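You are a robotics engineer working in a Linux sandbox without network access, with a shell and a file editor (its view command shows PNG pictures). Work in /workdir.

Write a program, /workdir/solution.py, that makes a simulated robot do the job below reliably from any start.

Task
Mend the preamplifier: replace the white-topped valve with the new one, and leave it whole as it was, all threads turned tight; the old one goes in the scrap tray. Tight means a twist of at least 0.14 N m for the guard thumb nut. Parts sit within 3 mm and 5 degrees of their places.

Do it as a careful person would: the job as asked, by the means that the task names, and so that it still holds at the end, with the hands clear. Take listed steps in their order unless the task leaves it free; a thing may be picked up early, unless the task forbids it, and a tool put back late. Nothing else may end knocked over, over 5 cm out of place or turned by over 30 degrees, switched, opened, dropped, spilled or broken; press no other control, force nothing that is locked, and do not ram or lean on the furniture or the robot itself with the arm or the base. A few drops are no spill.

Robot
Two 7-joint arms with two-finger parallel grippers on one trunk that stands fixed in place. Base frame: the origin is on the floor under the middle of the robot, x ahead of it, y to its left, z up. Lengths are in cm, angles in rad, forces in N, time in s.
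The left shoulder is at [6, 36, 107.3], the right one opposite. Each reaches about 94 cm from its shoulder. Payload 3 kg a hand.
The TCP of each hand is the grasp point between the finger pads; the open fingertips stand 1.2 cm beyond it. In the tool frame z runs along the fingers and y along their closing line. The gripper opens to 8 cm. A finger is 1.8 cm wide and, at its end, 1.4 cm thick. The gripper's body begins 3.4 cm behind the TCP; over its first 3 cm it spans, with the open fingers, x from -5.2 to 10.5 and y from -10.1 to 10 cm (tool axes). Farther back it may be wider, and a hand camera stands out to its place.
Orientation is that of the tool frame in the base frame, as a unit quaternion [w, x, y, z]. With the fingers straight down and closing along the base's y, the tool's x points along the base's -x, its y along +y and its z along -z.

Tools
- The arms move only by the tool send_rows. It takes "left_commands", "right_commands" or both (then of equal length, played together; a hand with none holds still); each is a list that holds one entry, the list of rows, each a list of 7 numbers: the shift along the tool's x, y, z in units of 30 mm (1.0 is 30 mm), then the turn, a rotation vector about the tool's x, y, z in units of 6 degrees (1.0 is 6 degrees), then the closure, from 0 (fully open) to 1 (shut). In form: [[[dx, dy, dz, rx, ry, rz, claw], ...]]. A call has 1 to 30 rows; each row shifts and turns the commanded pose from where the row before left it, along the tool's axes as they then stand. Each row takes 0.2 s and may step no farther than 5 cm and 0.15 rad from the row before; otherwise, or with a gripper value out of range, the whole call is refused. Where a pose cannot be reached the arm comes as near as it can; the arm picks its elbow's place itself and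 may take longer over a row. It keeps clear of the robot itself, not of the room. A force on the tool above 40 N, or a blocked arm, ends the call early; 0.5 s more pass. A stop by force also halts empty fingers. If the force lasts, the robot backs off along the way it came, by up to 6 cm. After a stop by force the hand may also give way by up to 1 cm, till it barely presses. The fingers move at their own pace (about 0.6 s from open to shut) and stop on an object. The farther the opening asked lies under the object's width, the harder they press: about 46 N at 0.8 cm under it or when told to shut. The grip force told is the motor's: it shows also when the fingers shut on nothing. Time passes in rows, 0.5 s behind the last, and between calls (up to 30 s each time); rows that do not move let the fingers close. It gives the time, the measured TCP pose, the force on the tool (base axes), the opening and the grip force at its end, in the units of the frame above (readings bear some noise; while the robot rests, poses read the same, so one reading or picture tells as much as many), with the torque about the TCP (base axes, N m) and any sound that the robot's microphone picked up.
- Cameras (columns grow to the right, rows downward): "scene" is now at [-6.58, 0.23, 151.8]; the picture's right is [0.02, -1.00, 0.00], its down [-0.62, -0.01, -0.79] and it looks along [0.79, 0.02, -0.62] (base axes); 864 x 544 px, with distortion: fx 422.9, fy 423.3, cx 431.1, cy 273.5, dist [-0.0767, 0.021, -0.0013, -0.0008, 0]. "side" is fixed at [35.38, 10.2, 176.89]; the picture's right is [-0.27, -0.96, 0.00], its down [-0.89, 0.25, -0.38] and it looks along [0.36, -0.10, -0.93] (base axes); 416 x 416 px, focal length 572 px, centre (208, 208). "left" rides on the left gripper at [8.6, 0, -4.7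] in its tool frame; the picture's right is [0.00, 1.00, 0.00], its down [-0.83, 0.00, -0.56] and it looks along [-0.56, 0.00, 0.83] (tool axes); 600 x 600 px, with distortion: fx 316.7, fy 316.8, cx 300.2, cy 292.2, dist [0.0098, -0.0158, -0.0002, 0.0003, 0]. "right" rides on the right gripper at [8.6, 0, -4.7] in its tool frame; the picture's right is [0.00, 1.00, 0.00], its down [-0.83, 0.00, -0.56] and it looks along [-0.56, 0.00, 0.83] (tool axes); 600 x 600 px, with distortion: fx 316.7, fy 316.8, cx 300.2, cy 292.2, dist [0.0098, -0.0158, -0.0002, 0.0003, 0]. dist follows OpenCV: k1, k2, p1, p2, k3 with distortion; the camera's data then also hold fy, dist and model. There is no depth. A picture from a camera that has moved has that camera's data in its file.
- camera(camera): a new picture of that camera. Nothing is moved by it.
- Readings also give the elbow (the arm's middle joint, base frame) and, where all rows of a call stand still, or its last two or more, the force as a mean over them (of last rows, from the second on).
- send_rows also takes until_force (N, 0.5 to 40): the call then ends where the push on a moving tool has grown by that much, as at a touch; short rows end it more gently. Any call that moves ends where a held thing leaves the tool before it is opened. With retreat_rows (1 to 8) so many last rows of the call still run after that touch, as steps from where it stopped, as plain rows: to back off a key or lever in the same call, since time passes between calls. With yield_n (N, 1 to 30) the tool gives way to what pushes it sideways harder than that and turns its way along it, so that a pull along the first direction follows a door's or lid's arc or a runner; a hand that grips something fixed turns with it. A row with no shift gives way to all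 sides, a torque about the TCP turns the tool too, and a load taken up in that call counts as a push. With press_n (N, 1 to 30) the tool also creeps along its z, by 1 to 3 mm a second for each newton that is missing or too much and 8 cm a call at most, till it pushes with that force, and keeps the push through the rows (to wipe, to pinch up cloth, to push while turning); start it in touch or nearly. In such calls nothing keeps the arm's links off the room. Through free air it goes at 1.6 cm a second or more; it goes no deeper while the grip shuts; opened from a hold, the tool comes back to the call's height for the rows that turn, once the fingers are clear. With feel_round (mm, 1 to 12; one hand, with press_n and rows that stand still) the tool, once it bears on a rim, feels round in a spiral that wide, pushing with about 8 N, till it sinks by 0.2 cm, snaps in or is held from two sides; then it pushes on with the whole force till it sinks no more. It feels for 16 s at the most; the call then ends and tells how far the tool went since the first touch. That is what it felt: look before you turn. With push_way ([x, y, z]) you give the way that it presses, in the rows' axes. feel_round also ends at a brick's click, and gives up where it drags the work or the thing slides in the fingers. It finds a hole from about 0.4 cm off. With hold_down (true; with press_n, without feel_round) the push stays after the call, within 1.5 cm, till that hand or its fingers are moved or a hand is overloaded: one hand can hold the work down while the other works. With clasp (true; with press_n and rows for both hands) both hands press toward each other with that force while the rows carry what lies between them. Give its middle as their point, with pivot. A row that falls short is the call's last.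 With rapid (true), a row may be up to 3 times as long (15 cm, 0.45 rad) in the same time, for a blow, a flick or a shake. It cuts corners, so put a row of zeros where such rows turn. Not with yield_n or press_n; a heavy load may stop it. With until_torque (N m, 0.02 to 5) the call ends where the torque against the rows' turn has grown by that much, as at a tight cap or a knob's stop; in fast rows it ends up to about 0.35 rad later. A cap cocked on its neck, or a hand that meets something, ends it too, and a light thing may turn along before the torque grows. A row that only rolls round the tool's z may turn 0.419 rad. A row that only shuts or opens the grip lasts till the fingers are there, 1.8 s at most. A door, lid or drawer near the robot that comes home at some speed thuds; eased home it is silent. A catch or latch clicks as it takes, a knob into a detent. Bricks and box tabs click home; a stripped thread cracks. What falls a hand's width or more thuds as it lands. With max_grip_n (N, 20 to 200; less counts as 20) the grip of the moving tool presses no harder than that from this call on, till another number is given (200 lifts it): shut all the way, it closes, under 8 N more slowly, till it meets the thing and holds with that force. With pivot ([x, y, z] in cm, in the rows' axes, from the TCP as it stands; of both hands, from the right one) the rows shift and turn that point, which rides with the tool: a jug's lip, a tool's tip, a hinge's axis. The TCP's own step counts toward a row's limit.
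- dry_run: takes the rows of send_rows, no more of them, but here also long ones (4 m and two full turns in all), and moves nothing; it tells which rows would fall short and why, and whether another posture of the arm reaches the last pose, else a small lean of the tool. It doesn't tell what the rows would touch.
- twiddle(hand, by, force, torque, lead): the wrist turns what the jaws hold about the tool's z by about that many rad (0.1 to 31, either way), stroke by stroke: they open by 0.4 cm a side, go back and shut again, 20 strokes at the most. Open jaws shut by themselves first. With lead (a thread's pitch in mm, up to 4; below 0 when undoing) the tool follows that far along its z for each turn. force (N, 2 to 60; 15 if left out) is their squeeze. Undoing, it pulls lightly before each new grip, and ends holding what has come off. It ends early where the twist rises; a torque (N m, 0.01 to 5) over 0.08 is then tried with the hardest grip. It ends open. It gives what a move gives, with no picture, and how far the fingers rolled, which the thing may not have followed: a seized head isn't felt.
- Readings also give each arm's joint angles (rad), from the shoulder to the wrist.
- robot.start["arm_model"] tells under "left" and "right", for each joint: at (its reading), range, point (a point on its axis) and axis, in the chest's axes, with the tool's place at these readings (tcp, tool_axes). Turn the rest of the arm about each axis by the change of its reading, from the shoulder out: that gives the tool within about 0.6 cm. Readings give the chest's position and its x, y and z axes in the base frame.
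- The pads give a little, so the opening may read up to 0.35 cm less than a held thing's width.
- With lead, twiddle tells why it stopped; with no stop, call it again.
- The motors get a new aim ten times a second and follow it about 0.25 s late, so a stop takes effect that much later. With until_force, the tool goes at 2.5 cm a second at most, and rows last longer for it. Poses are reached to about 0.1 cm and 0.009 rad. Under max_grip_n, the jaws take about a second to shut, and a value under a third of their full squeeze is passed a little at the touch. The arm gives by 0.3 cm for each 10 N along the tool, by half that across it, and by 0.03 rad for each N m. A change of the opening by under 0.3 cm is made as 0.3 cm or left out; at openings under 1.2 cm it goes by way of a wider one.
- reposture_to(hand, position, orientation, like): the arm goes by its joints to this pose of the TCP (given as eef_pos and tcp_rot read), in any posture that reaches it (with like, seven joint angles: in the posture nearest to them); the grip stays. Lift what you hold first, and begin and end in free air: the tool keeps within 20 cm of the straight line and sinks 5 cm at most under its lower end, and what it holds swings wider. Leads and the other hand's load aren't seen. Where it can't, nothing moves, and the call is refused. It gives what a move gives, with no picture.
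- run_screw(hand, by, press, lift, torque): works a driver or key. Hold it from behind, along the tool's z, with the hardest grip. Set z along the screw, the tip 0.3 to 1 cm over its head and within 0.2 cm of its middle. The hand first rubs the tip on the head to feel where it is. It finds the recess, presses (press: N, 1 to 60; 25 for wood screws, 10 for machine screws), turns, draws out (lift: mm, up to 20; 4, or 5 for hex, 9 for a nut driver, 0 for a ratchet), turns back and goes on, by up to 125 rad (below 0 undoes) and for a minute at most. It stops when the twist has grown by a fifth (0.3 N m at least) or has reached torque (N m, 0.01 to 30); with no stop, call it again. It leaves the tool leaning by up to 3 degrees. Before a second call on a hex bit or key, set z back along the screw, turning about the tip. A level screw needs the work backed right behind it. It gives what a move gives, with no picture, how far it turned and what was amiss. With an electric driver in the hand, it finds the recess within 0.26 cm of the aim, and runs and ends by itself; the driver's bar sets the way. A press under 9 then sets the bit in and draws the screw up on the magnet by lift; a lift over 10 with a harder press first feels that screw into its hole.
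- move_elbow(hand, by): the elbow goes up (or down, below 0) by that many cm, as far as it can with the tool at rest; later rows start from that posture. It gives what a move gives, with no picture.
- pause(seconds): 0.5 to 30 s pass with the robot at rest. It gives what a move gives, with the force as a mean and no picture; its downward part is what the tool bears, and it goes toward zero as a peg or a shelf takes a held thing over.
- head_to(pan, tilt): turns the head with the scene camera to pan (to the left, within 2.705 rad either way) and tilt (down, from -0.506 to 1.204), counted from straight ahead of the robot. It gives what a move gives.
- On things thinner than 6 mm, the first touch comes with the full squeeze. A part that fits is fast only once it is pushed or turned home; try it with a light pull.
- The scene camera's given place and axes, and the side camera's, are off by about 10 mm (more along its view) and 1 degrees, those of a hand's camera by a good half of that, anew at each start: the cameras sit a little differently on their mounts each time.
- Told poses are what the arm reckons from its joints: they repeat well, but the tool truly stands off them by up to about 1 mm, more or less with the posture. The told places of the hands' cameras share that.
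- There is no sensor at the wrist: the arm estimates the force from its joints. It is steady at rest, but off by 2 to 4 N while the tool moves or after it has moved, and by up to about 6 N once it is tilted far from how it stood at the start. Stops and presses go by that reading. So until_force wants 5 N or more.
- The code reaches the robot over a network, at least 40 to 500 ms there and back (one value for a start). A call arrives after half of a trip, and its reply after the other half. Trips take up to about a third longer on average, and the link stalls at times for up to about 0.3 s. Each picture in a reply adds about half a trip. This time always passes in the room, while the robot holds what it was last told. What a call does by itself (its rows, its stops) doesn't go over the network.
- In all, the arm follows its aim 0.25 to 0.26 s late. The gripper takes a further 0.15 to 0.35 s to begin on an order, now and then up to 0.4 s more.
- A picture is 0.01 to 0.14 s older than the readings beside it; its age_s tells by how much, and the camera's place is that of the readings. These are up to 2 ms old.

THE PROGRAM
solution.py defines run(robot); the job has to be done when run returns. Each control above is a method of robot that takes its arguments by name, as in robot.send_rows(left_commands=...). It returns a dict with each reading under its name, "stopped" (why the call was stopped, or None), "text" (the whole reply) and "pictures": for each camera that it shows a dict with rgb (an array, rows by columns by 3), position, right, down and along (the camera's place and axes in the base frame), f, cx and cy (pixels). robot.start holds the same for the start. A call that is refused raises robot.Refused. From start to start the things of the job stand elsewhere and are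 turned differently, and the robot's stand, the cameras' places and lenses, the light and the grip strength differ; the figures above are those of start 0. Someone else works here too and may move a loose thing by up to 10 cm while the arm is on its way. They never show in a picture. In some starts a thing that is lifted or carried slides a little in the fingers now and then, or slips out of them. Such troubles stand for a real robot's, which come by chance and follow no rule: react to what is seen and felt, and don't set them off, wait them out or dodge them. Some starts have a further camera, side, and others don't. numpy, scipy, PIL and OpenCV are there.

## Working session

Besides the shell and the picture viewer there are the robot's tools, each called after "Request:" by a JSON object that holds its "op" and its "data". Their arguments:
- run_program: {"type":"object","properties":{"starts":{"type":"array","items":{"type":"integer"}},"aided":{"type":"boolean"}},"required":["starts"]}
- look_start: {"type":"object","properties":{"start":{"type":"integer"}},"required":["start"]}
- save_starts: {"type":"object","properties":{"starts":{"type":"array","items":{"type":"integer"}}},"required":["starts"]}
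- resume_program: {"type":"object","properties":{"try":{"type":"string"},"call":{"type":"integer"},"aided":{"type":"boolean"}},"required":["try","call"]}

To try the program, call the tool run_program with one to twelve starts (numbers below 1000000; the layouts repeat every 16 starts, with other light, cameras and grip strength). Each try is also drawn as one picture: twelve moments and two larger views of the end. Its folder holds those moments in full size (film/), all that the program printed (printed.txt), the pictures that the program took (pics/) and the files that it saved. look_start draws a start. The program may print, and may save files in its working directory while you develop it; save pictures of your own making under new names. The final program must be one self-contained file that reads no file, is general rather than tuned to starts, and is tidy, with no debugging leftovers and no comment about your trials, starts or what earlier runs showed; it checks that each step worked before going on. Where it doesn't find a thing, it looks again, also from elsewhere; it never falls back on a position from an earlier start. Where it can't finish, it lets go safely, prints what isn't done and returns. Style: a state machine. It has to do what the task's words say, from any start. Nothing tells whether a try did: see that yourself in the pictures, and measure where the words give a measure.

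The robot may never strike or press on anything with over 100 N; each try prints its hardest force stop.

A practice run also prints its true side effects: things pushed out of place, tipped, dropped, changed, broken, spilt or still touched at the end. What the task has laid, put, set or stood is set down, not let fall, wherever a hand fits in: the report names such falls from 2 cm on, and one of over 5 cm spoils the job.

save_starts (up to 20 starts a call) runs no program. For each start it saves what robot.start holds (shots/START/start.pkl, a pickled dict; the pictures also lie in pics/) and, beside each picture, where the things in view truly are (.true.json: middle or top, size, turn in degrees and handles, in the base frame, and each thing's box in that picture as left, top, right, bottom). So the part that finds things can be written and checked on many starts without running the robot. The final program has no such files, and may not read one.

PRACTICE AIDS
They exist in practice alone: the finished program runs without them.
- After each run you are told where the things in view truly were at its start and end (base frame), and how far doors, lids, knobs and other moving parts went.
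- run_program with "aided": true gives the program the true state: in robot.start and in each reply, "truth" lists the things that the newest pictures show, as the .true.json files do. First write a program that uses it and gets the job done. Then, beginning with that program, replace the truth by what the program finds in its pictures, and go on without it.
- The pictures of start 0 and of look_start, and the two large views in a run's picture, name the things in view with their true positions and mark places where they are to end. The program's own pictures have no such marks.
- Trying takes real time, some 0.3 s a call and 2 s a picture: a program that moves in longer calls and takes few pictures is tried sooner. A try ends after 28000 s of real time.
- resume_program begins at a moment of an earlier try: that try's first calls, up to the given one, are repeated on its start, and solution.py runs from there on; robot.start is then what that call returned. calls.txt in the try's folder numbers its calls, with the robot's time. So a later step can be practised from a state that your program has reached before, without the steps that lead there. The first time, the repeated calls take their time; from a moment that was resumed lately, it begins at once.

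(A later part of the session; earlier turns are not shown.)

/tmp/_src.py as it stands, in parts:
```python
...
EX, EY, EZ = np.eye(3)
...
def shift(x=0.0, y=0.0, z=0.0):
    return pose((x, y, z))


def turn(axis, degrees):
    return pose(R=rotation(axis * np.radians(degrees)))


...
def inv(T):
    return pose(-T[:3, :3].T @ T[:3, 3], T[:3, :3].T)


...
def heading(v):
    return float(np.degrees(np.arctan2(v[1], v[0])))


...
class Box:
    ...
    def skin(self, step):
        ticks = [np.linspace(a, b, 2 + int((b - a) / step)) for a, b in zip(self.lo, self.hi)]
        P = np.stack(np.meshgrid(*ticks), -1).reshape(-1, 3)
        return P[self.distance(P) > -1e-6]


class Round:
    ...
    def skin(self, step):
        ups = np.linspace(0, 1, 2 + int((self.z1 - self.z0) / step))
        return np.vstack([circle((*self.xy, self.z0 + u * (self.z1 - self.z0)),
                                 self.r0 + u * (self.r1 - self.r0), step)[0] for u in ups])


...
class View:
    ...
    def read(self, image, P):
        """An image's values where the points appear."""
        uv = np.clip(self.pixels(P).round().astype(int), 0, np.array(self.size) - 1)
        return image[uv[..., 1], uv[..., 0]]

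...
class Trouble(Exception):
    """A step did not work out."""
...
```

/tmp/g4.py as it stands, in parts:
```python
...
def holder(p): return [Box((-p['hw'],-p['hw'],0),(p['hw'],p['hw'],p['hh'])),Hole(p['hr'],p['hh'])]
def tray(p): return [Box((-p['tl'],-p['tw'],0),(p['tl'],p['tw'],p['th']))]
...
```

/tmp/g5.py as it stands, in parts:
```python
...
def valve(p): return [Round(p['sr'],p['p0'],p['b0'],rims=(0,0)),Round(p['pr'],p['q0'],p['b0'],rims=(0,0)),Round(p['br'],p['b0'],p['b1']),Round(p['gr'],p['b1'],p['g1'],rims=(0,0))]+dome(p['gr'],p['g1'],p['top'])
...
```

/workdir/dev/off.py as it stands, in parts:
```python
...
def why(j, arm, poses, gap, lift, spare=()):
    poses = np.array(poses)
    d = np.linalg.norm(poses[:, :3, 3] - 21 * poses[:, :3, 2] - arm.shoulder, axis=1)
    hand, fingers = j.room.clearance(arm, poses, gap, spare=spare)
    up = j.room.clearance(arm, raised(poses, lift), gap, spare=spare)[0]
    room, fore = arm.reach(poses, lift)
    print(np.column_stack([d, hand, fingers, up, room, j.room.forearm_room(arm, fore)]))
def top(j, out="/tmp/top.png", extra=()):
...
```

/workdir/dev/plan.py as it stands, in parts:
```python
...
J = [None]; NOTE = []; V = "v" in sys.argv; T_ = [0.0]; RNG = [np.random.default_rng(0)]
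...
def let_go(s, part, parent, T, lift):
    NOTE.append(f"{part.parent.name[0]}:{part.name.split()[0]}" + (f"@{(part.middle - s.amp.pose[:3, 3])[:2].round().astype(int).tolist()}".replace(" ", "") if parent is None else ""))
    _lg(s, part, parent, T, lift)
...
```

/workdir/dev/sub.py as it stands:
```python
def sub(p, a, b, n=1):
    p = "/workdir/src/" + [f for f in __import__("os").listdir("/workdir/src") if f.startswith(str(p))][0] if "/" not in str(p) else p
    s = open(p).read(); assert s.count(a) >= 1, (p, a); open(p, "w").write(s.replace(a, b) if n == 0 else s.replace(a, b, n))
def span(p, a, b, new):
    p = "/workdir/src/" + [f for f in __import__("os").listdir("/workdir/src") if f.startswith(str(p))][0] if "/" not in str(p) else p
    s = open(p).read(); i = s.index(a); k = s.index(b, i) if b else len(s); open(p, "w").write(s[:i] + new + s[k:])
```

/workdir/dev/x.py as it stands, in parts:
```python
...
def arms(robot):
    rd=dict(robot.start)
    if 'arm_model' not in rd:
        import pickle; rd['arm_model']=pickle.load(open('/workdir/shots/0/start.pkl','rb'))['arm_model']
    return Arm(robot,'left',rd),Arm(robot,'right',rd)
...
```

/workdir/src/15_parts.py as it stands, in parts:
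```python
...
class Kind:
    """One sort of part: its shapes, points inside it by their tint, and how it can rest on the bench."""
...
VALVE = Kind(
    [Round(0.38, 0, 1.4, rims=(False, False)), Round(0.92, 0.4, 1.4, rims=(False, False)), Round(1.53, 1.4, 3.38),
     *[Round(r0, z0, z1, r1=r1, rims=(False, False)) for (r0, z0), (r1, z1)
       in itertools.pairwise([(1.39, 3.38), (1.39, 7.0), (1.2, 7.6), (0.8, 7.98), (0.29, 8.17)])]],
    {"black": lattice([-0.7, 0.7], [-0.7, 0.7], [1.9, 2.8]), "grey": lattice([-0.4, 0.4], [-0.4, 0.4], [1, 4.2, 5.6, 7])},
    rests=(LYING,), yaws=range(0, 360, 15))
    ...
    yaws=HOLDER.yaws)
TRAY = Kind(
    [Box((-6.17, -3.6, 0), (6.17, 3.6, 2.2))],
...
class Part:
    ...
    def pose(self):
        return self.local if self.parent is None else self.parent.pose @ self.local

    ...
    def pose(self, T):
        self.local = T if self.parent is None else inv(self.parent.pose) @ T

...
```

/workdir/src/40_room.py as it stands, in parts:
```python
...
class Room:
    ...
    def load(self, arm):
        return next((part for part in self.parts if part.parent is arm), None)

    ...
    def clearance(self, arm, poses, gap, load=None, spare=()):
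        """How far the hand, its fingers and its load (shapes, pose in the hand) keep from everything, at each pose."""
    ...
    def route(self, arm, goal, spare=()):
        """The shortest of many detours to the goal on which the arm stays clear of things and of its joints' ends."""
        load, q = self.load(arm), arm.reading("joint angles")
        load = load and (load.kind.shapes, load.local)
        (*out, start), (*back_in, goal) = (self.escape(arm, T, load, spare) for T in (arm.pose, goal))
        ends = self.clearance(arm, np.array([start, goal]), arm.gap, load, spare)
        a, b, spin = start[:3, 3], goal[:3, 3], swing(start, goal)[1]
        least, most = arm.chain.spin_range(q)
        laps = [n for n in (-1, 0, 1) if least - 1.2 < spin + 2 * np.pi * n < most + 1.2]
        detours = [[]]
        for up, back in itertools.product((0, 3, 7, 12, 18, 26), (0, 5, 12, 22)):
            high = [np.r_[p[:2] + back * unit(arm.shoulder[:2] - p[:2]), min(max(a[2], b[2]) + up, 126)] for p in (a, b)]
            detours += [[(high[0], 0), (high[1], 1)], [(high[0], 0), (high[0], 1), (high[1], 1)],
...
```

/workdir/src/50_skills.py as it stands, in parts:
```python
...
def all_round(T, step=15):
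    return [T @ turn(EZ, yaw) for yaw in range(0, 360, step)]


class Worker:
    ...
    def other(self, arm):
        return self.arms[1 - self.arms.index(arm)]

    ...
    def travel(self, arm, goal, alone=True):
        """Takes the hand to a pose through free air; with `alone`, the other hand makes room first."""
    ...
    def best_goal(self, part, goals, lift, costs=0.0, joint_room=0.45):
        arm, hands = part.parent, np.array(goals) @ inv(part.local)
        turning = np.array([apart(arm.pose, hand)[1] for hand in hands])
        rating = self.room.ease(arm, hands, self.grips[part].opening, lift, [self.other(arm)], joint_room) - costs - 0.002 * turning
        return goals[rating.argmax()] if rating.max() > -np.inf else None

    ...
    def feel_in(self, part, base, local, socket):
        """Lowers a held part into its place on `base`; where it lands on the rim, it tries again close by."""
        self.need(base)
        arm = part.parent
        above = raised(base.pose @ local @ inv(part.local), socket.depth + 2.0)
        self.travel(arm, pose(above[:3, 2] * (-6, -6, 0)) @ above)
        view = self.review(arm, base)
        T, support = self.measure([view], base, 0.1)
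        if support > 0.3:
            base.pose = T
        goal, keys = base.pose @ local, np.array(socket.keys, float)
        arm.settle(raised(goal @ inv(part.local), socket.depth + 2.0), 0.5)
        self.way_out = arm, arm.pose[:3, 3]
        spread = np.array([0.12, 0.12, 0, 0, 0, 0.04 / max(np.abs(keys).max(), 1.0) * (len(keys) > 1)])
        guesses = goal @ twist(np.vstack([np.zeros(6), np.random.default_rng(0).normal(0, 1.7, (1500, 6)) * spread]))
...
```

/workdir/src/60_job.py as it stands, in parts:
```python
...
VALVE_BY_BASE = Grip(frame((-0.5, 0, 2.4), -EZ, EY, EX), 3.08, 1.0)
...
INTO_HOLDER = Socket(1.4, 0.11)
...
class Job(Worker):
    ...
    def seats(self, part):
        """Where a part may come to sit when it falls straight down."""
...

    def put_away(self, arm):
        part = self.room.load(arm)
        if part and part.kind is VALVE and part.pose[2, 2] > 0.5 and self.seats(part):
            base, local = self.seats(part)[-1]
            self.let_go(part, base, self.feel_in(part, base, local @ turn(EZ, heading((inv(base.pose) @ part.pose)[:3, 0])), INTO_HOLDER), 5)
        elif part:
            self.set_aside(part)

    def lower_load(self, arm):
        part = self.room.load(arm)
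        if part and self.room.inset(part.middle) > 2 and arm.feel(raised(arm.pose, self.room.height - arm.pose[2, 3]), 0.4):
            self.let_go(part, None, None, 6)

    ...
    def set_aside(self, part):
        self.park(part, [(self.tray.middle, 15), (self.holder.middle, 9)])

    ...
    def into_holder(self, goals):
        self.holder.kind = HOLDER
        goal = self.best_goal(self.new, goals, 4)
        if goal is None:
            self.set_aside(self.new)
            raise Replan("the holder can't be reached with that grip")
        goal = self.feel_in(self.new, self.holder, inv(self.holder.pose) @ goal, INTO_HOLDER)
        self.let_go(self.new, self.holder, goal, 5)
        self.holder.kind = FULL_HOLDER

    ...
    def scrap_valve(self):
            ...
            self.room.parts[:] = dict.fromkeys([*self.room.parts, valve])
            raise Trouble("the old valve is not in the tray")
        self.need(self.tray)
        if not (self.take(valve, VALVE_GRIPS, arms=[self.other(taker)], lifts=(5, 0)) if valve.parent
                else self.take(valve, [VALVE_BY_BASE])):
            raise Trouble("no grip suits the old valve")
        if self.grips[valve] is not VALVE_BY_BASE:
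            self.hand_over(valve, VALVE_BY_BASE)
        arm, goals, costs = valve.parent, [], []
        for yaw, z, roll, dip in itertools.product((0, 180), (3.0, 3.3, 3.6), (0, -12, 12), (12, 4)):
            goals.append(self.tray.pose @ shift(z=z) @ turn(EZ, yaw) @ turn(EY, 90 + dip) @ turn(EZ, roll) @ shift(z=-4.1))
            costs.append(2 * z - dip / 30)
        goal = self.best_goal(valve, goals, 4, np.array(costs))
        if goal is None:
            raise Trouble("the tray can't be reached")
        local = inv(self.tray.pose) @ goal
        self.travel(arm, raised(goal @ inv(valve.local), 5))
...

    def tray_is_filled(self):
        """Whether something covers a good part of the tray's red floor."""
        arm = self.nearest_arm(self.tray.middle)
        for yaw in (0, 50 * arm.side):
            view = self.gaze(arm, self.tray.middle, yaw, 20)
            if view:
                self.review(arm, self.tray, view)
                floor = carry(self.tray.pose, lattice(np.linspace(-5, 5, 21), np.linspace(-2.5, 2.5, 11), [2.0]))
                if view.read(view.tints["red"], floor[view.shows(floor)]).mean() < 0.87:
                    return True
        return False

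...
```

```bash
cd /workdir && cat dev/plan.py dev/hooks.py dev/off.py dev/lg.sh dev/sub.py dev/build.sh
```

```text
"""kinematic rehearsal of the whole job: plan.py LAYOUTS [seed] [v]"""
exec(open("/workdir/dev/off.py").read())
import time, io, contextlib, traceback
J = [None]; NOTE = []; V = "v" in sys.argv; T_ = [0.0]; RNG = [np.random.default_rng(0)]
def play(self, poses, **o):
    j = J[0]; poses = list(poses)
    keep, self.elbow_room = self.elbow_room, self.elbow_room + 3
    q, room, fore, halts = self.trace(poses, self.reading("joint angles"))
    self.elbow_room = keep
    if halts: NOTE.append('ELBOWOUT')
    if room.min() < 0.02: NOTE.append(f"JOINT {self.name} {room.min():.2f} {q} at {poses[-1][:3, 3]}")
    load = j.room.load(self)
    c = j.room.clearance(self, np.array(poses), self.gap)[0].min()
    if c < 0.25: NOTE.append(f"CLOSE {self.name} {c:.2f} at {poses[-1][:3, 3]}")
    put(self, poses[-1], q); T_[0] += 0.2 * len(poses) + 0.7
    self.readings["text"] = "snap"
    if V: print("   ", self.name, len(poses), poses[-1][:3, 3], f"yaw {heading(-poses[-1][:3, 0]):.0f} lean {between(poses[-1][:3, 2], -EZ):.0f} room {room.min():.2f} clear {c:.1f}")
Arm.play = play
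def call(self, tool, **k):
    if tool == "reposture_to": put(self, self.home, self.home_joints); NOTE.append("repost")
    if tool == "move_elbow": put(self, self.pose, self.chain.elbow_up(self.reading("joint angles")[None])[0]); NOTE.append("elb")
    return {"text": "come off torque asked", "stopped": "x" if tool == "twiddle" else None}
Arm.call = call
def jaws(self, gap):
    self.claw = float(np.clip(1 - gap / 8, 0, 1)); self.readings[f"{self.name}_finger_gap"] = gap or W[0]
Arm.jaws = jaws; W = [2.0]
_c = Worker.close_on
def close_on(self, arm, part, grip): W[0] = grip.width; _c(self, arm, part, grip)
Worker.close_on = close_on
def feel(self, goal, cm=0.2):
    load = J[0].room.load(self)
    if cm <= 0.2 and load: goal = raised(goal, 0.55)
    self.play(path(self.pose, goal, cm=cm)[0]); return False
Arm.feel = feel
class Blind:
    tints = {"wood": None}
    def shows(s, P, b=()): return np.zeros(len(P), bool)
Worker.look = lambda s, arm: Blind()
Worker.review = lambda s, arm, wanted=None, view=None: Blind()
Worker.seek = lambda s, *a: True
Job.tray_is_filled = lambda s: True
Job.proves_tight = lambda s, arm: True
Worker.check_hold = lambda s, arm, view=None: None
Worker.take_stock = lambda s, *a: None
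Worker.measure = lambda s, views, part, *a, **k: (part.pose, 0.7)
def find_stripe(s, arm):
    for yaw in (0, 75, -75, -135, 130):
        if s.gaze(arm, carry(s.new.pose, (0, 0, 3)), yaw, 17) is None: NOTE.append(f"nogaze{yaw}")
    if not getattr(s, "rolled", 0): s.new.pose = s.new.pose @ turn(EZ, RNG[0].uniform(0, 360)); s.rolled = 1
    return True
Job.find_stripe = find_stripe
if hasattr(Job, "inspect"): Job.inspect = lambda s: State.DONE
_lg = Worker.let_go
def let_go(s, part, parent, T, lift):
    NOTE.append(f"{part.parent.name[0]}:{part.name.split()[0]}" + (f"@{(part.middle - s.amp.pose[:3, 3])[:2].round().astype(int).tolist()}".replace(" ", "") if parent is None else ""))
    _lg(s, part, parent, T, lift)
Worker.let_go = let_go
_dr = Worker.drag
def drag(s, part, spot): a = part.middle; _dr(s, part, spot); NOTE.append(f'DRAG{(part.middle - a)[:2]}')
Worker.drag = drag
def jostle(j, part, rng):
    for _ in range(200):
        a, r = rng.uniform(0, 6.28), rng.uniform(3, 10); T = shift(r * np.cos(a), r * np.sin(a)) @ part.pose; P = carry(T, part.kind.skin)
        if j.room.inset(P).min() > 1 and KDTree(j.room.obstacles(j.arms[0], [part, *j.arms])).query(P)[0].min() > 1.5 and min(np.linalg.norm((T[:3, 3] - a.shoulder)[:2]) for a in j.arms) < 80:
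            part.pose = T; return
if __name__ == "__main__":
  seed = int(sys.argv[2]) if len(sys.argv) > 2 and sys.argv[2].isdigit() else 0
  for n in eval(sys.argv[1]):
    J[0] = j = load(f"/workdir/dev/st/{n}.pkl", n); NOTE.clear(); T_[0] = 0; t = time.process_time(); RNG[0] = rng = np.random.default_rng(seed * 100 + n)
    if seed:
        for p in (j.new, j.holder, j.tray): jostle(j, p, rng)
    out = io.StringIO()
    with contextlib.redirect_stdout(sys.stdout if V else out):
        try: j.run(State.STAND_VALVE)
        except Exception: traceback.print_exc(file=sys.stdout)
    lines = Counter(l for l in out.getvalue().split("\n") if l and "mended" not in l)
    print(n, f"cpu {time.process_time() - t:.0f} t {T_[0]:.0f}", " ".join(NOTE)[:420], "".join(f"\n      {c}x {l[:150]}" for l, c in lines.items()), flush=True)


# ======== dev hooks: logging against the truth, state dumps for resuming
import os, pickle, time, traceback, glob, json
np.set_printoptions(suppress=True, precision=2, linewidth=200)
_log = open("log.txt", "w", buffering=1)
_J, _N, _CPU = [None], [0], [time.process_time()]
TRUE = {"guard plate": ("guard plate", .49), "shield": ("valve shield", 4.33), "left nut": ("guard thumb nut", .75), "right nut": ("guard thumb nut", .75),
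        "new valve": ("valve", 4.1), "old valve": ("white-topped valve", 4.1), "holder": ("valve holder", 1.), "scrap tray": ("scrap tray", 1.2)}
def log(*a):
    t = _J[0].arms[0].readings["time_s"] if _J[0] else 0
    print(f"[{_N[0]} {t:.0f}s]", *a, file=_log)
def terr(part, T=None, frame_=None):
    if part.name not in TRUE: return ""
    name, z = TRUE[part.name]; T = part.pose if T is None else T; c = carry(T, (0, 0, z))
    ts = [t for t in _J[0].arms[0].readings.get("truth", []) if t["name"] == name and "centre" in t]
    if not ts: return ""
    t = min(ts, key=lambda t: np.linalg.norm(t["centre"] - c)); e = c - t["centre"]
    return f"ERR {e if frame_ is None else e @ frame_[:3, :3]} yaw {heading(T[:3, 0]):.1f}/{t['yaw']} tilt {between(T[:3, 2], EZ):.1f}/{t['tilt']}"
def wrap_(cls, name, after=None, before=None):
    f = getattr(cls, name)
    def g(self, *a, **k):
        if before: before(self, *a, **k)
        r = f(self, *a, **k)
        if after: after(self, r, *a, **k)
        return r
    setattr(cls, name, g)
def _call(self, r, tool, **k):
    _N[0] += 1
    extra = [l[:200] for l in r["text"].split("\n") if l.strip() and not l.startswith(("stops so far", "left_", "right_", "chest", "head", "time_s", "truth", "left joints", "right joints"))]
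    if tool == "camera": extra = []
    if tool == "twiddle" or "until_torque" in k: extra.append(f"STOPPED={r['stopped']}")
    extra = [e.split("; the commanded")[0].replace("the force on the tool changed by as much as was asked", "TOUCH").replace(f" ({self.name} hand)", "") for e in extra]
    if any(w in e for e in extra for w in ("leant", "blocked", "heard", "left the tool")): log("  NOTE", *extra)
    opts = {a: b for a, b in k.items() if not a.endswith("commands") and a not in ("hand", "camera", "position", "orientation", "like")}
    rows = k.get(self.name + "_commands", [[]])[0]
    cpu = time.process_time() - _CPU[0]; _CPU[0] += cpu
    log(f"    {self.name[0]} {tool} {len(rows) or ''} {opts or ''} p={self.pose[:3, 3]} yaw={heading(-self.pose[:3, 0]):.1f} lean={between(self.pose[:3, 2], -EZ):.1f} F={self.reading('ft_force')} Mz={self.reading('moment')[2]:.2f} gap={self.gap} q={self.reading('joint angles')} cpu={cpu:.1f}", *extra)
wrap_(Arm, "call", _call)
def _pre(s, poses, **o): s._pred = s.trace(poses, s.reading("joint angles"))[0] if len(poses) > 7 and not o else None
def _post(s, r, poses, **o):
    if s._pred is not None and not r:
        q = s.reading("joint angles"); e = s.chain.forward(np.array([q, s._pred]))[1][:, 3, 1]
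        if np.abs(q - s._pred).max() > 0.25 or abs(e[0] - e[1]) > 2 or s.side * e[0] > s.elbow_room + 1: log(f"  PRED {s.name} dq={q - s._pred} elbow {e} room {s.elbow_room:.0f}")
wrap_(Arm, "play", _post, _pre)
wrap_(Worker, "measure", lambda s, r, views, part, *a, **k: log(f"  measure {part.name} sup={r[1]:.2f} d={r[0][:3, 3] - part.pose[:3, 3]} at {r[0][:3, 3]} {heading(r[0][:3, 0]):.2f}", terr(part, r[0])))
wrap_(Worker, "confirm", lambda s, r, views, part, *a, **k: r is False and log(f"  NOT CONFIRMED {part.name}"))
wrap_(Worker, "seek", lambda s, r, views, part, *a, **k: log(f"  seek {part.name} {r}", *((part.pose[:3, 3], terr(part)) if r else ())))
wrap_(Worker, "hold_fit", before=lambda s, arm, part, move, sup: log(f"  hold {part.name} sup={sup:.2f} move={(inv(arm.pose) @ move @ arm.pose)[:3, 3]} {np.degrees(rotvec(inv(arm.pose) @ move @ arm.pose))[1]:.1f} belief", terr(part, None, arm.pose), "fit", terr(part, move @ part.pose, arm.pose)))
wrap_(Worker, "probe", before=lambda s, part, goal, h: log(f"  probe {part.name} off={(part.pose[:3, 3] - goal[:3, 3])} yaw={heading((inv(goal) @ part.pose)[:3, 0]):.2f}"))
wrap_(Worker, "choose", lambda s, r, part, *a, **k: log(f"  choose {part.name}", r and (r[0].name, r[1].pose[:3, 3], r[1].pose[:3, 2])))
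wrap_(Worker, "let_go", before=lambda s, part, parent, T, lift: log(f"  let go {part.name} {part.pose[:3, 3]}", None if T is None else T[:3, 3]))
wrap_(Job, "calibrate", lambda s, r, views, sp: log(f"  calibrated n={len(views)} amp {s.amp.pose[:3, 3]} {heading(s.amp.pose[:3, 0]):.2f} fix {views[0].camera.fix[:3, 3]} {np.degrees(rotvec(views[0].camera.fix))}", terr(s.shield)))
wrap_(Job, "find_stripe", lambda s, r, arm: log(f"  stripe {r}", terr(s.new)))
wrap_(Job, "recover", before=lambda s, state, trouble: log(f"TROUBLE {state.name}: {trouble}"))
wrap_(Job, "seen", before=lambda s, part, move, sup: log(f"  inspect {part.name} sup={sup:.2f} move={move[:3, 3]}"))
wrap_(Job, "proves_tight", lambda s, r, arm: log(f"  proves_tight {r}"))
wrap_(Job, "tray_is_filled", lambda s, r: log(f"  tray filled {r}"))
wrap_(Worker, "look_below", lambda s, r, part, seats: log(f"  look_below {part.name} -> {part.parent and part.parent.name}", [(t["centre"], t["yaw"], t["tilt"]) for t in s.arms[0].readings.get("truth", []) if t["name"] == TRUE[part.name][0]]))
_stripe = stripe
def stripe(view, T, others):
    r = _stripe(view, T, others); log(f"  stripe? cam yaw {heading(-view.hand[:3, 0]):.0f}", r[0] and f"{wrap(r[0] + heading(T[:3, 0]) - 180):.1f} facing {r[1]:.2f}"); return r
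KINDS = {k: v for k, v in globals().items() if isinstance(v, Kind)}
GRIPS_ = lambda: {f"{k}": v for k, v in globals().items() if isinstance(v, Grip)}
def dump(s, state, **more):
    ref = lambda p: None if p is None else p.name
    parts = [s.amp, s.tray, s.holder, s.new, s.old, s.shield, s.plate, *s.nuts]
    d = dict(state=state, parts={p.name: (ref(p.parent), p.local, p.lost, [k for k, v in KINDS.items() if v is p.kind][0], p in s.room.parts, p in s.fast, p.dropped) for p in parts},
             room=(s.room.height, s.room.corners, s.room.wood, s.room.clutter), cams=[(a.camera.fix, a.camera.wood, a.claw) for a in s.arms], model=s.arms[0].readings["arm_model"],
             grips={p.name: tuple(g) for p, g in s.grips.items()}, call=_N[0])
    if more: d.update(more); d["room"] = (*d["room"][:2], d["room"][2].astype(np.float32), d["room"][3].astype(np.float32))
    pickle.dump(d, open(f"{'view' if more else 'state'}_{_N[0]:04d}.pkl", "wb"))
def _pic(arm, v):
    p = dict(arm.readings["pictures"][arm.name]); p["rgb"] = cv2.imencode(".png", np.ascontiguousarray(p["rgb"]))[1]
    dump(_J[0], "", pic=p, arm=arm.name, readings={k: v for k, v in arm.readings.items() if k != "pictures"})
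wrap_(Arm, "picture", _pic)
for st in list(State)[:-1]:
    wrap_(Job, st.name.lower(), before=lambda s, st=st: (log(f"STATE {st.name}"), dump(s, st.name)))
def restore(robot, d):
    j = Job(robot); parts = {p.name: p for p in j.room.parts}; things = {**parts, **{a.name: a for a in j.arms}, None: None}
    for n, (parent, local, lost, kind, there, tight, *dropped) in d["parts"].items():
        p = parts[n]; p.parent, p.local, p.lost, p.kind = things[parent], local, lost, KINDS[kind]
        if not there: j.room.parts.remove(p)
        if tight: j.fast.add(p)
        p.dropped = any(dropped)
    j.room.height, j.room.corners, j.room.wood, j.room.clutter = d["room"]
    for arm in j.arms: arm.elbow_room = max(abs(arm.shoulder[1]) + 9, (arm.side * j.room.corners[:, 1]).max() - 7)
    for a, c in zip(j.arms, d["cams"]): a.camera.fix, a.camera.wood, a.claw = c
    j.grips = {parts[n]: next((v for v in GRIPS_().values() if np.allclose(v.pose, g[0])), Grip(*g)) for n, g in d["grips"].items()}
    return j
def run(robot):
    try:
        if "arm_model" not in robot.start or robot.start["time_s"] > 1:
            d = pickle.load(open(open("/workdir/dev/resume.txt").read().strip(), "rb"))
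            robot.start["arm_model"] = d["model"]; _N[0] = d["call"]
            _J[0] = restore(robot, d); _J[0].run(State[d["state"]])
        else:
            _J[0] = Job(robot); _J[0].run()
    except Exception:
        traceback.print_exc(file=_log); raise
"""offline harness: exec sources + hooks' restore with a fake robot"""
import glob, pickle, os, sys
_src = "".join(open(f).read() for f in sorted(glob.glob("/workdir/src/*.py")))
exec(compile(_src, "/tmp/_src.py", "exec")); open("/tmp/_src.py", "w").write(_src)
np.set_printoptions(suppress=True, precision=2, linewidth=200)
KINDS = {k: v for k, v in globals().items() if isinstance(v, Kind)}
GRIPS_ = lambda: {f"{k}": v for k, v in globals().items() if isinstance(v, Grip)}
_h = open("/workdir/dev/hooks.py").read()
exec(_h[_h.index("def restore("):_h.index("def run(robot)")])
class Fake:
    class Refused(Exception): pass
    def __init__(s, n): s.start = pickle.load(open(f"/workdir/shots/{n % 16}/start.pkl", "rb"))
def load(path, n=None):
    n = int(path.split("start")[1].split("/")[0]) if n is None else n
    j = restore(Fake(n), pickle.load(open(path, "rb")))
    for a in j.arms: put(a, a.home, a.home_joints)
    return j
def put(a, T, q):
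    x, y, z, w = Rotation.from_matrix(T[:3, :3]).as_quat()
    a.readings.update({f"{a.name}_eef_pos": T[:3, 3], f"{a.name}_tcp_rot": [w, x, y, z], f"{a.name}_joint angles": q})
def why(j, arm, poses, gap, lift, spare=()):
    poses = np.array(poses)
    d = np.linalg.norm(poses[:, :3, 3] - 21 * poses[:, :3, 2] - arm.shoulder, axis=1)
    hand, fingers = j.room.clearance(arm, poses, gap, spare=spare)
    up = j.room.clearance(arm, raised(poses, lift), gap, spare=spare)[0]
    room, fore = arm.reach(poses, lift)
    print(np.column_stack([d, hand, fingers, up, room, j.room.forearm_room(arm, fore)]))
def top(j, out="/tmp/top.png", extra=()):
    im = np.full((900, 1500, 3), 255, np.uint8); f = lambda P: np.stack([750 - P[:, 1] * 10, 900 - (P[:, 0] - 35) * 10], 1).astype(int)
    for u, v in f(j.room.wood): cv2.circle(im, (u, v), 2, (200, 220, 235), -1)
    cv2.rectangle(im, *f(j.room.corners).tolist(), (0, 0, 0))
    for (u, v), z in sorted(zip(f(j.room.clutter).tolist(), j.room.clutter[:, 2]), key=lambda t: -t[1]): cv2.circle(im, (u, v), 2, (int(min(255, (z - 80) * 8)), 0, int(max(0, 255 - (z - 80) * 8))), -1)
    for p in [p for p in j.room.parts if p.placed]:
        for u, v in f(carry(p.pose, p.kind.skin)): cv2.circle(im, (u, v), 1, (0, 150, 0), -1)
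    for P in extra:
        for u, v in f(P): cv2.circle(im, (u, v), 1, (255, 160, 0), -1)
    cv2.imwrite(out, im)
def at(run, call, masked=True):
    """job and view at a picture of a run"""
    path = glob.glob(f"/workdir/runs/{run}*/view_{call:04d}.pkl")[0]; d = pickle.load(open(path, "rb")); j = load(path)
    j.arms[0].readings.update(d["readings"]); arm = j.arms[d["arm"] == "right"]
    v = View({**d["pic"], "rgb": cv2.imdecode(d["pic"]["rgb"], 1)}, arm.camera, arm.pose, arm.gap)
    v.masks.append(j.other(arm).body)
    if masked: v.masks += [p.body for p in j.room.parts if p.parent in j.arms]
    if j.room.corners is not None: v.sort_colours(j.room.wood, j.room.bodies())
    return j, arm, v
def calls(run): return sorted(int(f[-8:-4]) for f in glob.glob(f"/workdir/runs/{run}*/view_*.pkl"))
exec(open("/workdir/dev/ds.py").read())
#!/bin/bash
# lg.sh RUN [from_call] [to_call] [v|q|s]: compact log (s = only states, troubles, probes, notes)
for f in $(ls -d /workdir/runs/$1*); do
awk -v a=${2:-0} -v b=${3:-99999} '{n=$1; gsub(/\[/,"",n); if ($1 !~ /^\[/ || (n+0>=a && n+0<=b)) print}' $f/log.txt | if [ "$4" = v ]; then grep -v " camera  \| measure \| hold " | sed -E 's/ q=\[[^]]*\]//; s/ cpu=0\.[0-9]//; s/send_rows/rows/; s/  +/ /g'; elif [ "$4" = q ]; then cat; elif [ "$4" = s ]; then grep -v "^\[[0-9]* [0-9]*s\]     [lr] \| measure \| hold \| choose " | sed -E 's/  +/ /g'; else grep -v "^\[[0-9]* [0-9]*s\]     [lr] " | sed -E 's/  +/ /g; s/ at \[[^]]*\] [-0-9.]*//'; fi | cut -c1-${W:-210}; done
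def sub(p, a, b, n=1):
    p = "/workdir/src/" + [f for f in __import__("os").listdir("/workdir/src") if f.startswith(str(p))][0] if "/" not in str(p) else p
    s = open(p).read(); assert s.count(a) >= 1, (p, a); open(p, "w").write(s.replace(a, b) if n == 0 else s.replace(a, b, n))
def span(p, a, b, new):
    p = "/workdir/src/" + [f for f in __import__("os").listdir("/workdir/src") if f.startswith(str(p))][0] if "/" not in str(p) else p
    s = open(p).read(); i = s.index(a); k = s.index(b, i) if b else len(s); open(p, "w").write(s[:i] + new + s[k:])
#!/bin/bash
# build.sh [dev]: concatenates src into solution.py; with "dev" appends the logging hooks
cd /workdir; cat src/*.py > solution.py
if [ "$1" = dev ]; then cat dev/hooks.py >> solution.py; fi
python -m py_compile solution.py
```

```bash
cd /workdir && export OMP_NUM_THREADS=1 && (python dev/plan.py "[8]" 0 v > /tmp/p8.txt 2>&1 &) ; python dev/plan.py "[6]" 0 v > /tmp/p6.txt 2>&1; head -30 /tmp/p8.txt | cut -c1-200; echo; grep -n "Trying\|cpu" /tmp/p6.txt | cut -c1-600 | head
```

```text
    left 17 [77.26 39.58 84.88] yaw -95 lean 1 room 0.80 clear 2.4
    left 7 [77.26 39.58 81.88] yaw -95 lean 1 room 0.90 clear 2.1
    left 10 [77.26 39.58 84.28] yaw -95 lean 1 room 0.90 clear 2.5
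    left 2 [77.26 39.58 84.88] yaw -95 lean 1 room 0.93 clear 2.5
    left 20 [77.1  41.   85.88] yaw -5 lean 1 room 0.94 clear 2.5
    left 8 [77.1  41.   82.58] yaw -5 lean 1 room 0.89 clear 2.8
    left 6 [77.1  41.   81.83] yaw -5 lean 1 room 0.88 clear 2.9
    left 5 [77.1  41.   85.83] yaw -5 lean 1 room 0.90 clear 2.8
    left 4 [74.47 41.22 85.67] yaw -5 lean 14 room 1.01 clear 4.0
    left 9 [74.47 41.22 81.67] yaw -5 lean 14 room 0.96 clear 2.0
    left 10 [74.47 41.22 84.07] yaw -5 lean 14 room 0.97 clear 2.4
    left 3 [74.47 41.22 85.67] yaw -5 lean 14 room 1.01 clear 5.3
    left 26 [77.7  35.29 89.94] yaw 102 lean 78 room 0.82 clear -1.6
    left 4 [78.93 29.56 89.94] yaw 102 lean 78 room 0.82 clear -0.6
    left 2 [78.93 29.56 88.34] yaw 102 lean 78 room 0.79 clear 3.1
    left 10 [78.93 29.56 86.59] yaw 102 lean 78 room 0.75 clear 2.4
    left 6 [78.93 29.56 91.59] yaw 102 lean 78 room 0.77 clear 2.2
    left 16 [ 76.05  20.6  100.  ] yaw 45 lean 0 room 0.84 clear 3.2
    left 9 [76.05 20.6  96.  ] yaw 45 lean 0 room 0.84 clear 6.0
    left 10 [76.05 20.6  98.4 ] yaw 45 lean 0 room 0.86 clear 6.0
    left 2 [76.05 20.6  99.  ] yaw 45 lean 0 room 0.85 clear 6.0
    left 13 [76.31 43.06 85.6 ] yaw 45 lean 0 room 0.84 clear 3.2
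    left 8 [76.31 43.06 82.3 ] yaw 45 lean 0 room 0.92 clear 3.2
    left 6 [76.31 43.06 81.55] yaw 45 lean 0 room 0.90 clear 3.2
    left 5 [76.31 43.06 85.55] yaw 45 lean 0 room 0.92 clear 3.2
    left 14 [ 76.07   9.4  100.  ] yaw 45 lean 0 room 0.62 clear 3.6
    left 9 [76.07  9.4  96.  ] yaw 45 lean 0 room 0.62 clear 6.0
    left 10 [76.07  9.4  98.4 ] yaw 45 lean 0 room 0.64 clear 6.0
    left 2 [76.07  9.4  99.  ] yaw 45 lean 0 room 0.63 clear 6.0
    left 10 [74.31 -2.94 85.6 ] yaw 45 lean 0 room 0.39 clear 3.0

69:Trying to put the old valve in the scrap tray: the tray can't be reached
70:Trying to put the old valve in the scrap tray: the tray can't be reached
71:Trying to put the old valve in the scrap tray: the tray can't be reached
72:Trying to put the old valve in the scrap tray: the tray can't be reached
73:Trying to put the old valve in the scrap tray: the tray can't be reached
74:Trying to put the old valve in the scrap tray: the tray can't be reached
75:Trying to put the old valve in the scrap tray: the tray can't be reached
76:Trying to put the old valve in the scrap tray: the tray can't be reached
77:Trying to put the old valve in the scrap tray: the tray can't be reached
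78:Trying to put the old valve in the scrap tray: the tray can't be reached
```

```bash
cd /workdir && export OMP_NUM_THREADS=1 && sed -n 1,68p /tmp/p6.txt | cut -c1-120 | awk 'NR%1==0' | tail -42; tail -5 /tmp/p6.txt | cut -c1-600
```

```text
    left 10 [73.11 26.17 86.75] yaw -62 lean 0 room 1.01 clear 2.6
    left 6 [73.11 26.17 91.75] yaw -62 lean 0 room 1.02 clear 2.4
    left 7 [ 71.12  15.5  100.  ] yaw -60 lean 0 room 1.03 clear 3.9
    left 9 [71.12 15.5  96.  ] yaw -60 lean 0 room 1.03 clear 6.0
    left 10 [71.12 15.5  98.4 ] yaw -60 lean 0 room 1.04 clear 6.0
    left 2 [71.12 15.5  99.  ] yaw -60 lean 0 room 1.03 clear 6.0
    left 12 [69.35 35.11 85.6 ] yaw -105 lean 0 room 1.02 clear 3.8
    left 8 [69.35 35.11 82.3 ] yaw -105 lean 0 room 1.06 clear 3.2
    left 6 [69.35 35.11 81.55] yaw -105 lean 0 room 1.05 clear 3.1
    left 5 [69.35 35.11 85.55] yaw -105 lean 0 room 1.07 clear 3.3
    left 15 [ 71.14   4.3  100.  ] yaw -105 lean 0 room 0.79 clear 3.6
    left 9 [71.14  4.3  96.  ] yaw -105 lean 0 room 0.80 clear 6.0
    left 10 [71.14  4.3  98.4 ] yaw -105 lean 0 room 0.81 clear 6.0
    left 2 [71.14  4.3  99.  ] yaw -105 lean 0 room 0.80 clear 6.0
    left 12 [69.35 -8.89 85.6 ] yaw -60 lean 0 room 0.49 clear 2.3
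    left 8 [69.35 -8.89 82.3 ] yaw -60 lean 0 room 0.47 clear 2.3
    left 6 [69.35 -8.89 81.55] yaw -60 lean 0 room 0.47 clear 2.1
    left 5 [69.35 -8.89 85.55] yaw -60 lean 0 room 0.47 clear 2.4
    left 13 [71.13  9.9  98.77] yaw -90 lean 0 room 0.60 clear 2.7
    left 9 [71.13  9.9  94.77] yaw -90 lean 0 room 0.94 clear 2.7
    left 10 [71.13  9.9  97.17] yaw -90 lean 0 room 0.95 clear 3.0
    left 3 [71.13  9.9  98.77] yaw -90 lean 0 room 0.94 clear 6.0
    left 24 [71.35 55.11 85.35] yaw -45 lean 0 room 0.93 clear 1.7
    left 8 [71.35 55.11 82.05] yaw -45 lean 0 room 0.87 clear 1.7
    left 6 [71.35 55.11 81.3 ] yaw -45 lean 0 room 0.86 clear 1.7
    left 5 [71.35 55.11 85.3 ] yaw -45 lean 0 room 0.88 clear 1.7
    left 24 [71.13  9.9  97.45] yaw -60 lean 0 room 0.91 clear 2.5
    left 11 [71.13  9.9  92.45] yaw -60 lean 0 room 0.95 clear 2.1
    left 10 [71.13  9.9  94.85] yaw -60 lean 0 room 0.97 clear 2.1
    left 9 [ 71.13   9.9  102.45] yaw -60 lean 0 room 0.89 clear 6.0
    left 19 [69.35 43.11 92.  ] yaw -15 lean 0 room 0.87 clear 4.5
    left 8 [69.35 43.11 88.7 ] yaw -15 lean 0 room 1.08 clear 3.6
    left 6 [69.35 43.11 87.95] yaw -15 lean 0 room 1.07 clear 3.3
    left 5 [69.35 43.11 91.95] yaw -15 lean 0 room 1.09 clear 3.7
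    left 19 [71.13  9.9  95.7 ] yaw -50 lean 0 room 0.88 clear 4.9
    left 11 [71.13  9.9  90.7 ] yaw -50 lean 0 room 0.96 clear 1.3
    left 10 [71.13  9.9  93.1 ] yaw -50 lean 0 room 0.98 clear 1.5
    left 4 [71.13  9.9  95.7 ] yaw -50 lean 0 room 0.96 clear 2.4
    left 12 [ 67.13 -14.61  97.  ] yaw -90 lean 35 room 0.80 clear 2.9
    right 17 [ 67.13 -22.87  98.27] yaw 90 lean 55 room 0.80 clear 6.0
    right 16 [ 67.13 -17.14  94.25] yaw 90 lean 55 room 1.13 clear 2.4
    left 7 [ 67.13 -11.16 101.91] yaw -90 lean 35 room 0.81 clear 2.3
    right 6 [71.13  9.4  92.05] yaw 90 lean 90 room 0.64 clear -2.6
    right 30 [ 36.   -36.01 118.3 ] yaw 0 lean 0 room 0.55 clear -1.0
    right 6 [ 48.   -36.01 118.3 ] yaw 0 lean 0 room 0.55 clear 6.0
Not done: put the old valve in the scrap tray; fit the new valve; put the shield back; put the guard plate back; tighten the thumb nuts; check the work
6 cpu 38 t 212 DRAG[-3.15  1.52] l:new@[0,-22] elb l:new l:left@[-2,25] l:right@[-2,-19] l:guard@[0,45] l:shield@[-2,33] repost CLOSE right -0.20 at [71.13  3.4  90.4 ] CLOSE right -1.27 at [71.13  9.4  90.4 ] CLOSE right -1.80 at [71.13  9.4  88.8 ] CLOSE right -3.55 at [71.13  9.4  87.05] r:old CLOSE right -2.55 at [71.13  9.4  92.05] CLOSE right -1.03 at [ 36.   -36.01 118.3 ] repost 
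```

```bash
cd /workdir && export OMP_NUM_THREADS=1 && cat > /tmp/t6.py <<'E'
import sys
src = open("/workdir/dev/plan.py").read().split('if __name__')[0]
exec(src)
j = J[0] = load("/workdir/dev/st/6.pkl", 6)
print(j.tray.pose[:3,3], heading(j.tray.pose[:3,0]), j.amp.pose[:3,3], j.holder.pose[:3,3])
arm = j.arms[1]
goals=[]
for yaw, z, roll, dip in itertools.product((0, 180), (3.0, 3.6), (0, -12, 12), (12, 4)):
    goals.append(j.tray.pose @ shift(z=z) @ turn(EZ, yaw) @ turn(EY, 90 + dip) @ turn(EZ, roll) @ shift(z=-4.1))
why(j, arm, np.array(goals) @ VALVE_BY_BASE.pose, 4.9, 4, [j.arms[0]])
top(j, "/tmp/top.png")
E
python /tmp/t6.py
```

```text
[ 83.92 -18.79  80.  ] -100.04335427982623 [71.13  9.9  80.  ] [73.11 26.17 80.  ]
[[ 78.82  -2.04   0.36  -1.27   0.24  16.64]
 [ 79.92  -1.93   0.19  -1.65   0.15  17.06]
 [ 83.07  -2.19  -0.27  -2.06  -1.     1.82]
 [ 84.09  -2.08  -0.44  -2.18  -1.    -9.88]
 [ 74.71  -1.02  -0.27  -1.22   0.22  14.42]
 [ 75.85  -1.52  -0.44  -1.8    0.09  14.89]
 [ 78.8   -1.94   0.91  -1.29   0.24  17.23]
 [ 79.9   -2.17   0.77  -1.95   0.15  17.65]
 [ 83.05  -2.12   0.17  -1.57  -1.     2.98]
 [ 84.07  -2.16   0.01  -1.88  -1.    -9.44]
 [ 74.69  -1.07   0.17  -1.03   0.22  15.02]
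 [ 75.83  -1.72   0.01  -1.51   0.09  15.49]
 [ 80.97  -1.95   0.36  -1.22  -1.    12.26]
 [ 79.77  -2.16   0.19  -1.17   0.23  17.52]
 [ 76.9   -1.43  -0.27  -1.74   0.54  16.18]
 [ 75.66  -0.82  -0.44  -0.68   0.64  15.52]
 [ 85.04  -2.13  -0.27  -1.68  -1.   -11.78]
 [ 83.92  -2.21  -0.44  -2.15  -1.    -8.53]
 [ 80.95  -1.62   0.91  -1.41  -1.    12.38]
 [ 79.75  -2.17   0.77  -0.94   0.24  18.12]
 [ 76.87  -1.32   0.17  -1.74   0.55  16.77]
 [ 75.64  -1.19   0.01  -0.64   0.64  16.12]
 [ 85.02  -2.08   0.17  -1.55  -1.   -11.78]
 [ 83.9   -2.08   0.01  -1.73  -1.    -7.37]]
```

View /tmp/top.png

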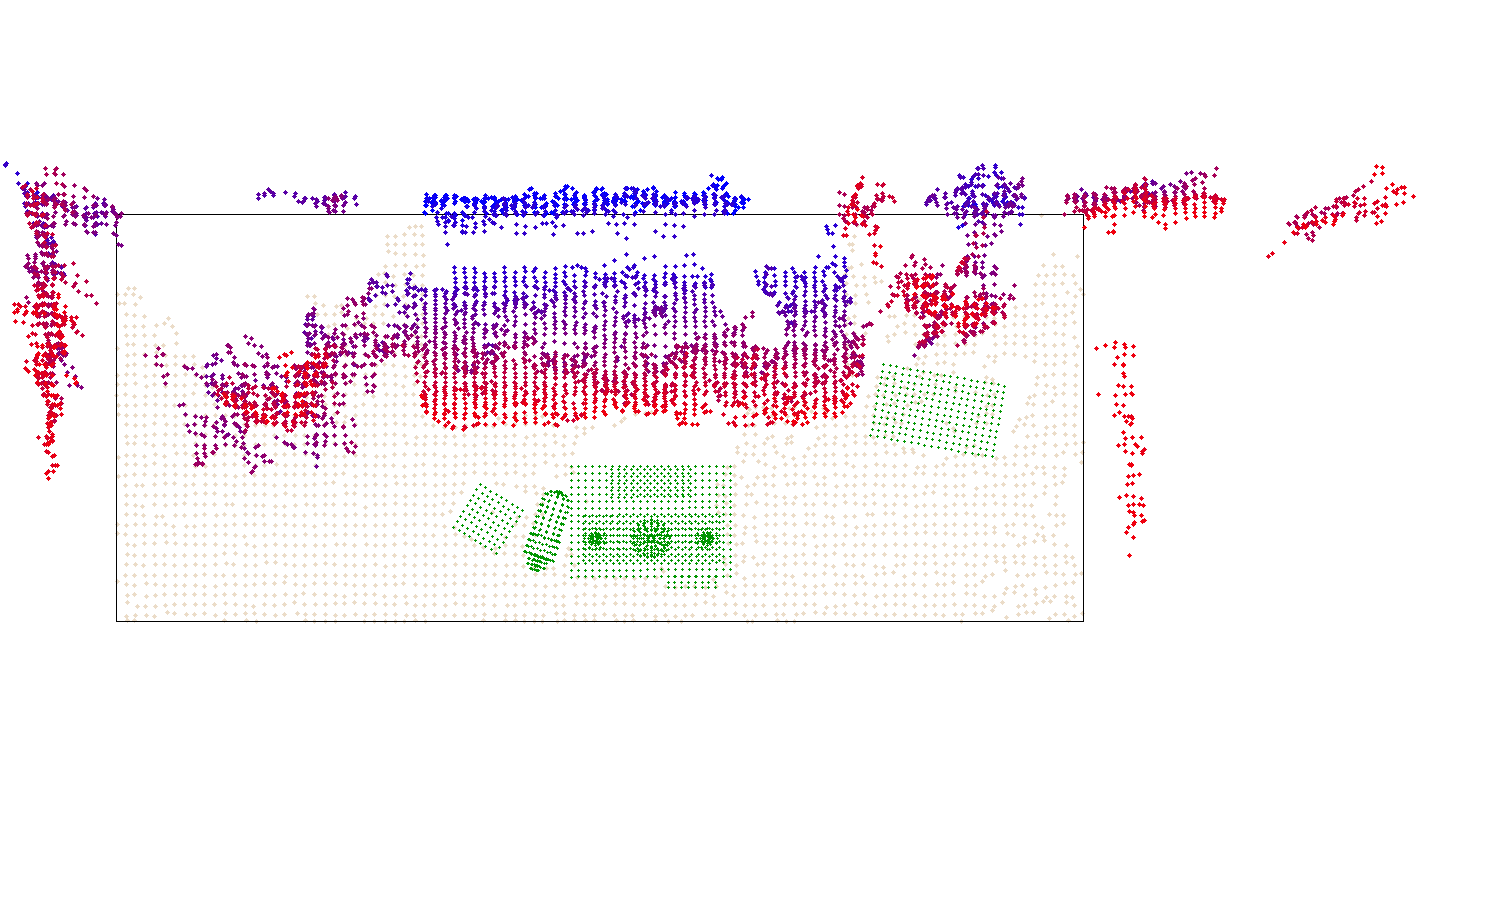

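```bash
cd /workdir && export OMP_NUM_THREADS=1 && cat > /tmp/e.py <<'E'
exec(open("/workdir/dev/sub.py").read())
span(60, "        arm, goals, costs = valve.parent, [], []", "        if goal is None:\n            raise Trouble(\"the tray can't", '''        arm, goal = valve.parent, self.place_in_tray(valve)
''')
sub(60, "    def tray_is_filled(self):", '''    def place_in_tray(self, valve):
        """The lowest pose within the tray's walls at which the fingers can open over its rim."""
        low, high = np.array([(-1.3, -0.9, 2.9, -30, -10, -30), (1.3, 0.9, 5.2, 30, 25, 30)])
        rows = np.vstack([[(0, 0, z, 0, dip, 0) for z in (3.0, 3.3, 3.6) for dip in (4, 12)],
                          np.random.default_rng(0).uniform(low, high, (2500, 6))])
        places = np.array([shift(x, y, z) @ turn(EZ, yaw) @ turn(EY, 90 + dip) @ turn(EZ, roll) @ shift(z=-4.1)
                           for x, y, z, yaw, dip, roll in rows])
        P = places[:, :3, :3] @ VALVE.skin.T + places[:, :3, 3:]
        inside = (np.abs(P[:, :2]).max(2) < TRAY_INSIDE[:2] - 0.35).all(1) & (P[:, 2].min(1) > TRAY_INSIDE[2] + 0.5)
        costs = (np.abs(rows - (0, 0, 0, 0, 12, 0)) @ (0.1, 0.3, 2.0, 0.01, 0.03, 0.01))[inside]
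        goals = np.concatenate([self.tray.pose @ turn(EZ, yaw) @ places[inside] for yaw in (0, 180)])
        return self.best_goal(valve, goals, 4, np.tile(costs, 2))

    def tray_is_filled(self):''')
sub(15, "TRAY = Kind(", "TRAY_INSIDE = np.array([5.7, 3.2, 0.4])\nTRAY = Kind(")
span(60, "    def put_away(self, arm):", "    def lower_load", '''    def put_away(self, arm):
        part = self.room.load(arm)
        for base, local in self.seats(part)[::-1] if part and part.kind is VALVE else ():
            goals = all_round(base.pose @ local, 15 if base is self.holder else 360)
            goal = self.best_goal(part, goals, 4) if self.grips[part] is not VALVE_BY_BASE else None
            if goal is not None:
                return self.let_go(part, base, self.feel_in(part, base, inv(base.pose) @ goal, INTO_HOLDER), 5)
        if part:
            self.set_aside(part)

''')
sub(50, "        self.travel(arm, pose(above[:3, 2] * (-6, -6, 0)) @ above)\n", '''        stands = pose(np.outer((-6, -4, -2, 0), above[:3, 2] * (1, 1, 0))) @ above
        free = self.room.clearance(arm, stands, arm.gap, spare=[self.other(arm)])[0]
        self.travel(arm, stands[np.minimum(free, 1.5).argmax()])
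''')
sub(40, "        (*out, start), (*back_in, goal) =", '''        if self.clearance(arm, goal[None], arm.gap, load, spare).min() < -0.2:
            return None
        (*out, start), (*back_in, goal) =''')
E
python /tmp/e.py && (python dev/plan.py "[8,0,1,2,3,4,5,7]" 0 > /tmp/p8.txt 2>&1 &) ; python dev/plan.py "[6,9,10,11,12,13,14,15]" 0 > /tmp/p6.txt 2>&1; sleep 20; cat /tmp/p8.txt /tmp/p6.txt | cut -c1-330
```

```text
8 cpu 20 t 293 l:new@[1,26] l:new l:left@[0,28] l:right@[-2,-18] l:guard@[0,36] l:shield@[-2,22] r:old elb l:new l:shield l:guard 
0 cpu 25 t 314 l:new l:left@[-2,23] r:right@[0,-37] l:guard@[0,31] l:shield@[-2,41] repost r:old elb l:new l:shield l:guard 
1 cpu 16 t 292 l:new l:left@[0,27] l:right@[-2,-15] l:guard@[2,41] l:shield@[4,-19] repost r:old elb elb l:new l:shield l:guard 
2 cpu 25 t 321 l:new@[1,28] l:new l:left@[-2,34] r:right@[6,-42] l:guard@[0,44] l:shield@[6,14] r:old elb l:new l:shield l:guard repost 
3 cpu 19 t 298 l:new l:left@[-2,21] l:right@[-2,-15] l:guard@[0,29] l:shield@[-2,15] repost r:old elb l:new l:shield l:guard 
4 cpu 18 t 303 elb l:new l:left@[-2,22] r:right@[0,-36] l:guard@[0,30] l:shield@[4,22] r:old elb l:new l:shield l:guard 
5 cpu 32 t 315 l:new@[0,24] elb l:new l:left@[0,24] l:right@[-2,30] l:guard@[0,44] l:shield@[-2,-14] r:old elb l:new l:shield l:guard repost 
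7 cpu 25 t 286 l:new l:left@[0,23] l:right@[-2,-21] l:guard@[2,31] l:shield@[2,-15] repost r:old elb l:new l:shield l:guard repost 
6 cpu 42 t 346 DRAG[-3.15  1.52] l:new@[0,-22] elb l:new l:left@[-2,25] l:right@[-2,-19] l:guard@[0,45] l:shield@[-2,33] repost r:old l:new l:shield l:guard 
9 cpu 33 t 340 l:new@[0,24] l:new l:left@[-2,28] repost r:right@[0,-40] l:guard@[0,36] l:shield@[-2,22] r:old elb l:new l:shield l:guard repost 
10 cpu 30 t 320 l:new@[1,23] elb l:new l:left@[0,25] l:right@[-2,-15] l:guard@[0,33] l:shield@[-2,43] r:old elb l:new l:shield l:guard 
11 cpu 26 t 300 l:new@[-2,27] l:new l:left@[-2,23] l:right@[-2,-21] l:guard@[2,31] l:shield@[-2,-15] repost r:old elb l:new l:shield l:guard 
12 cpu 16 t 290 l:new l:left@[-2,24] l:right@[-2,30] l:guard@[2,48] l:shield@[-2,38] repost r:old elb l:new l:shield l:guard 
13 cpu 27 t 283 l:new l:left@[-2,26] l:right@[-2,-20] l:guard@[0,36] l:shield@[-2,-14] r:old elb nogaze130 l:new l:shield l:guard 
14 cpu 14 t 283 elb l:new l:left@[0,29] l:right@[-2,35] l:guard@[0,45] l:shield@[-2,23] r:old elb l:new l:shield l:guard repost 
15 cpu 29 t 341 l:new@[1,30] l:new l:left@[0,32] r:right@[6,-36] l:guard@[0,40] l:shield@[-2,26] r:old elb l:new l:shield l:guard 
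```

```bash
cd /workdir && dev/build.sh dev
```

```text
(no output)
```

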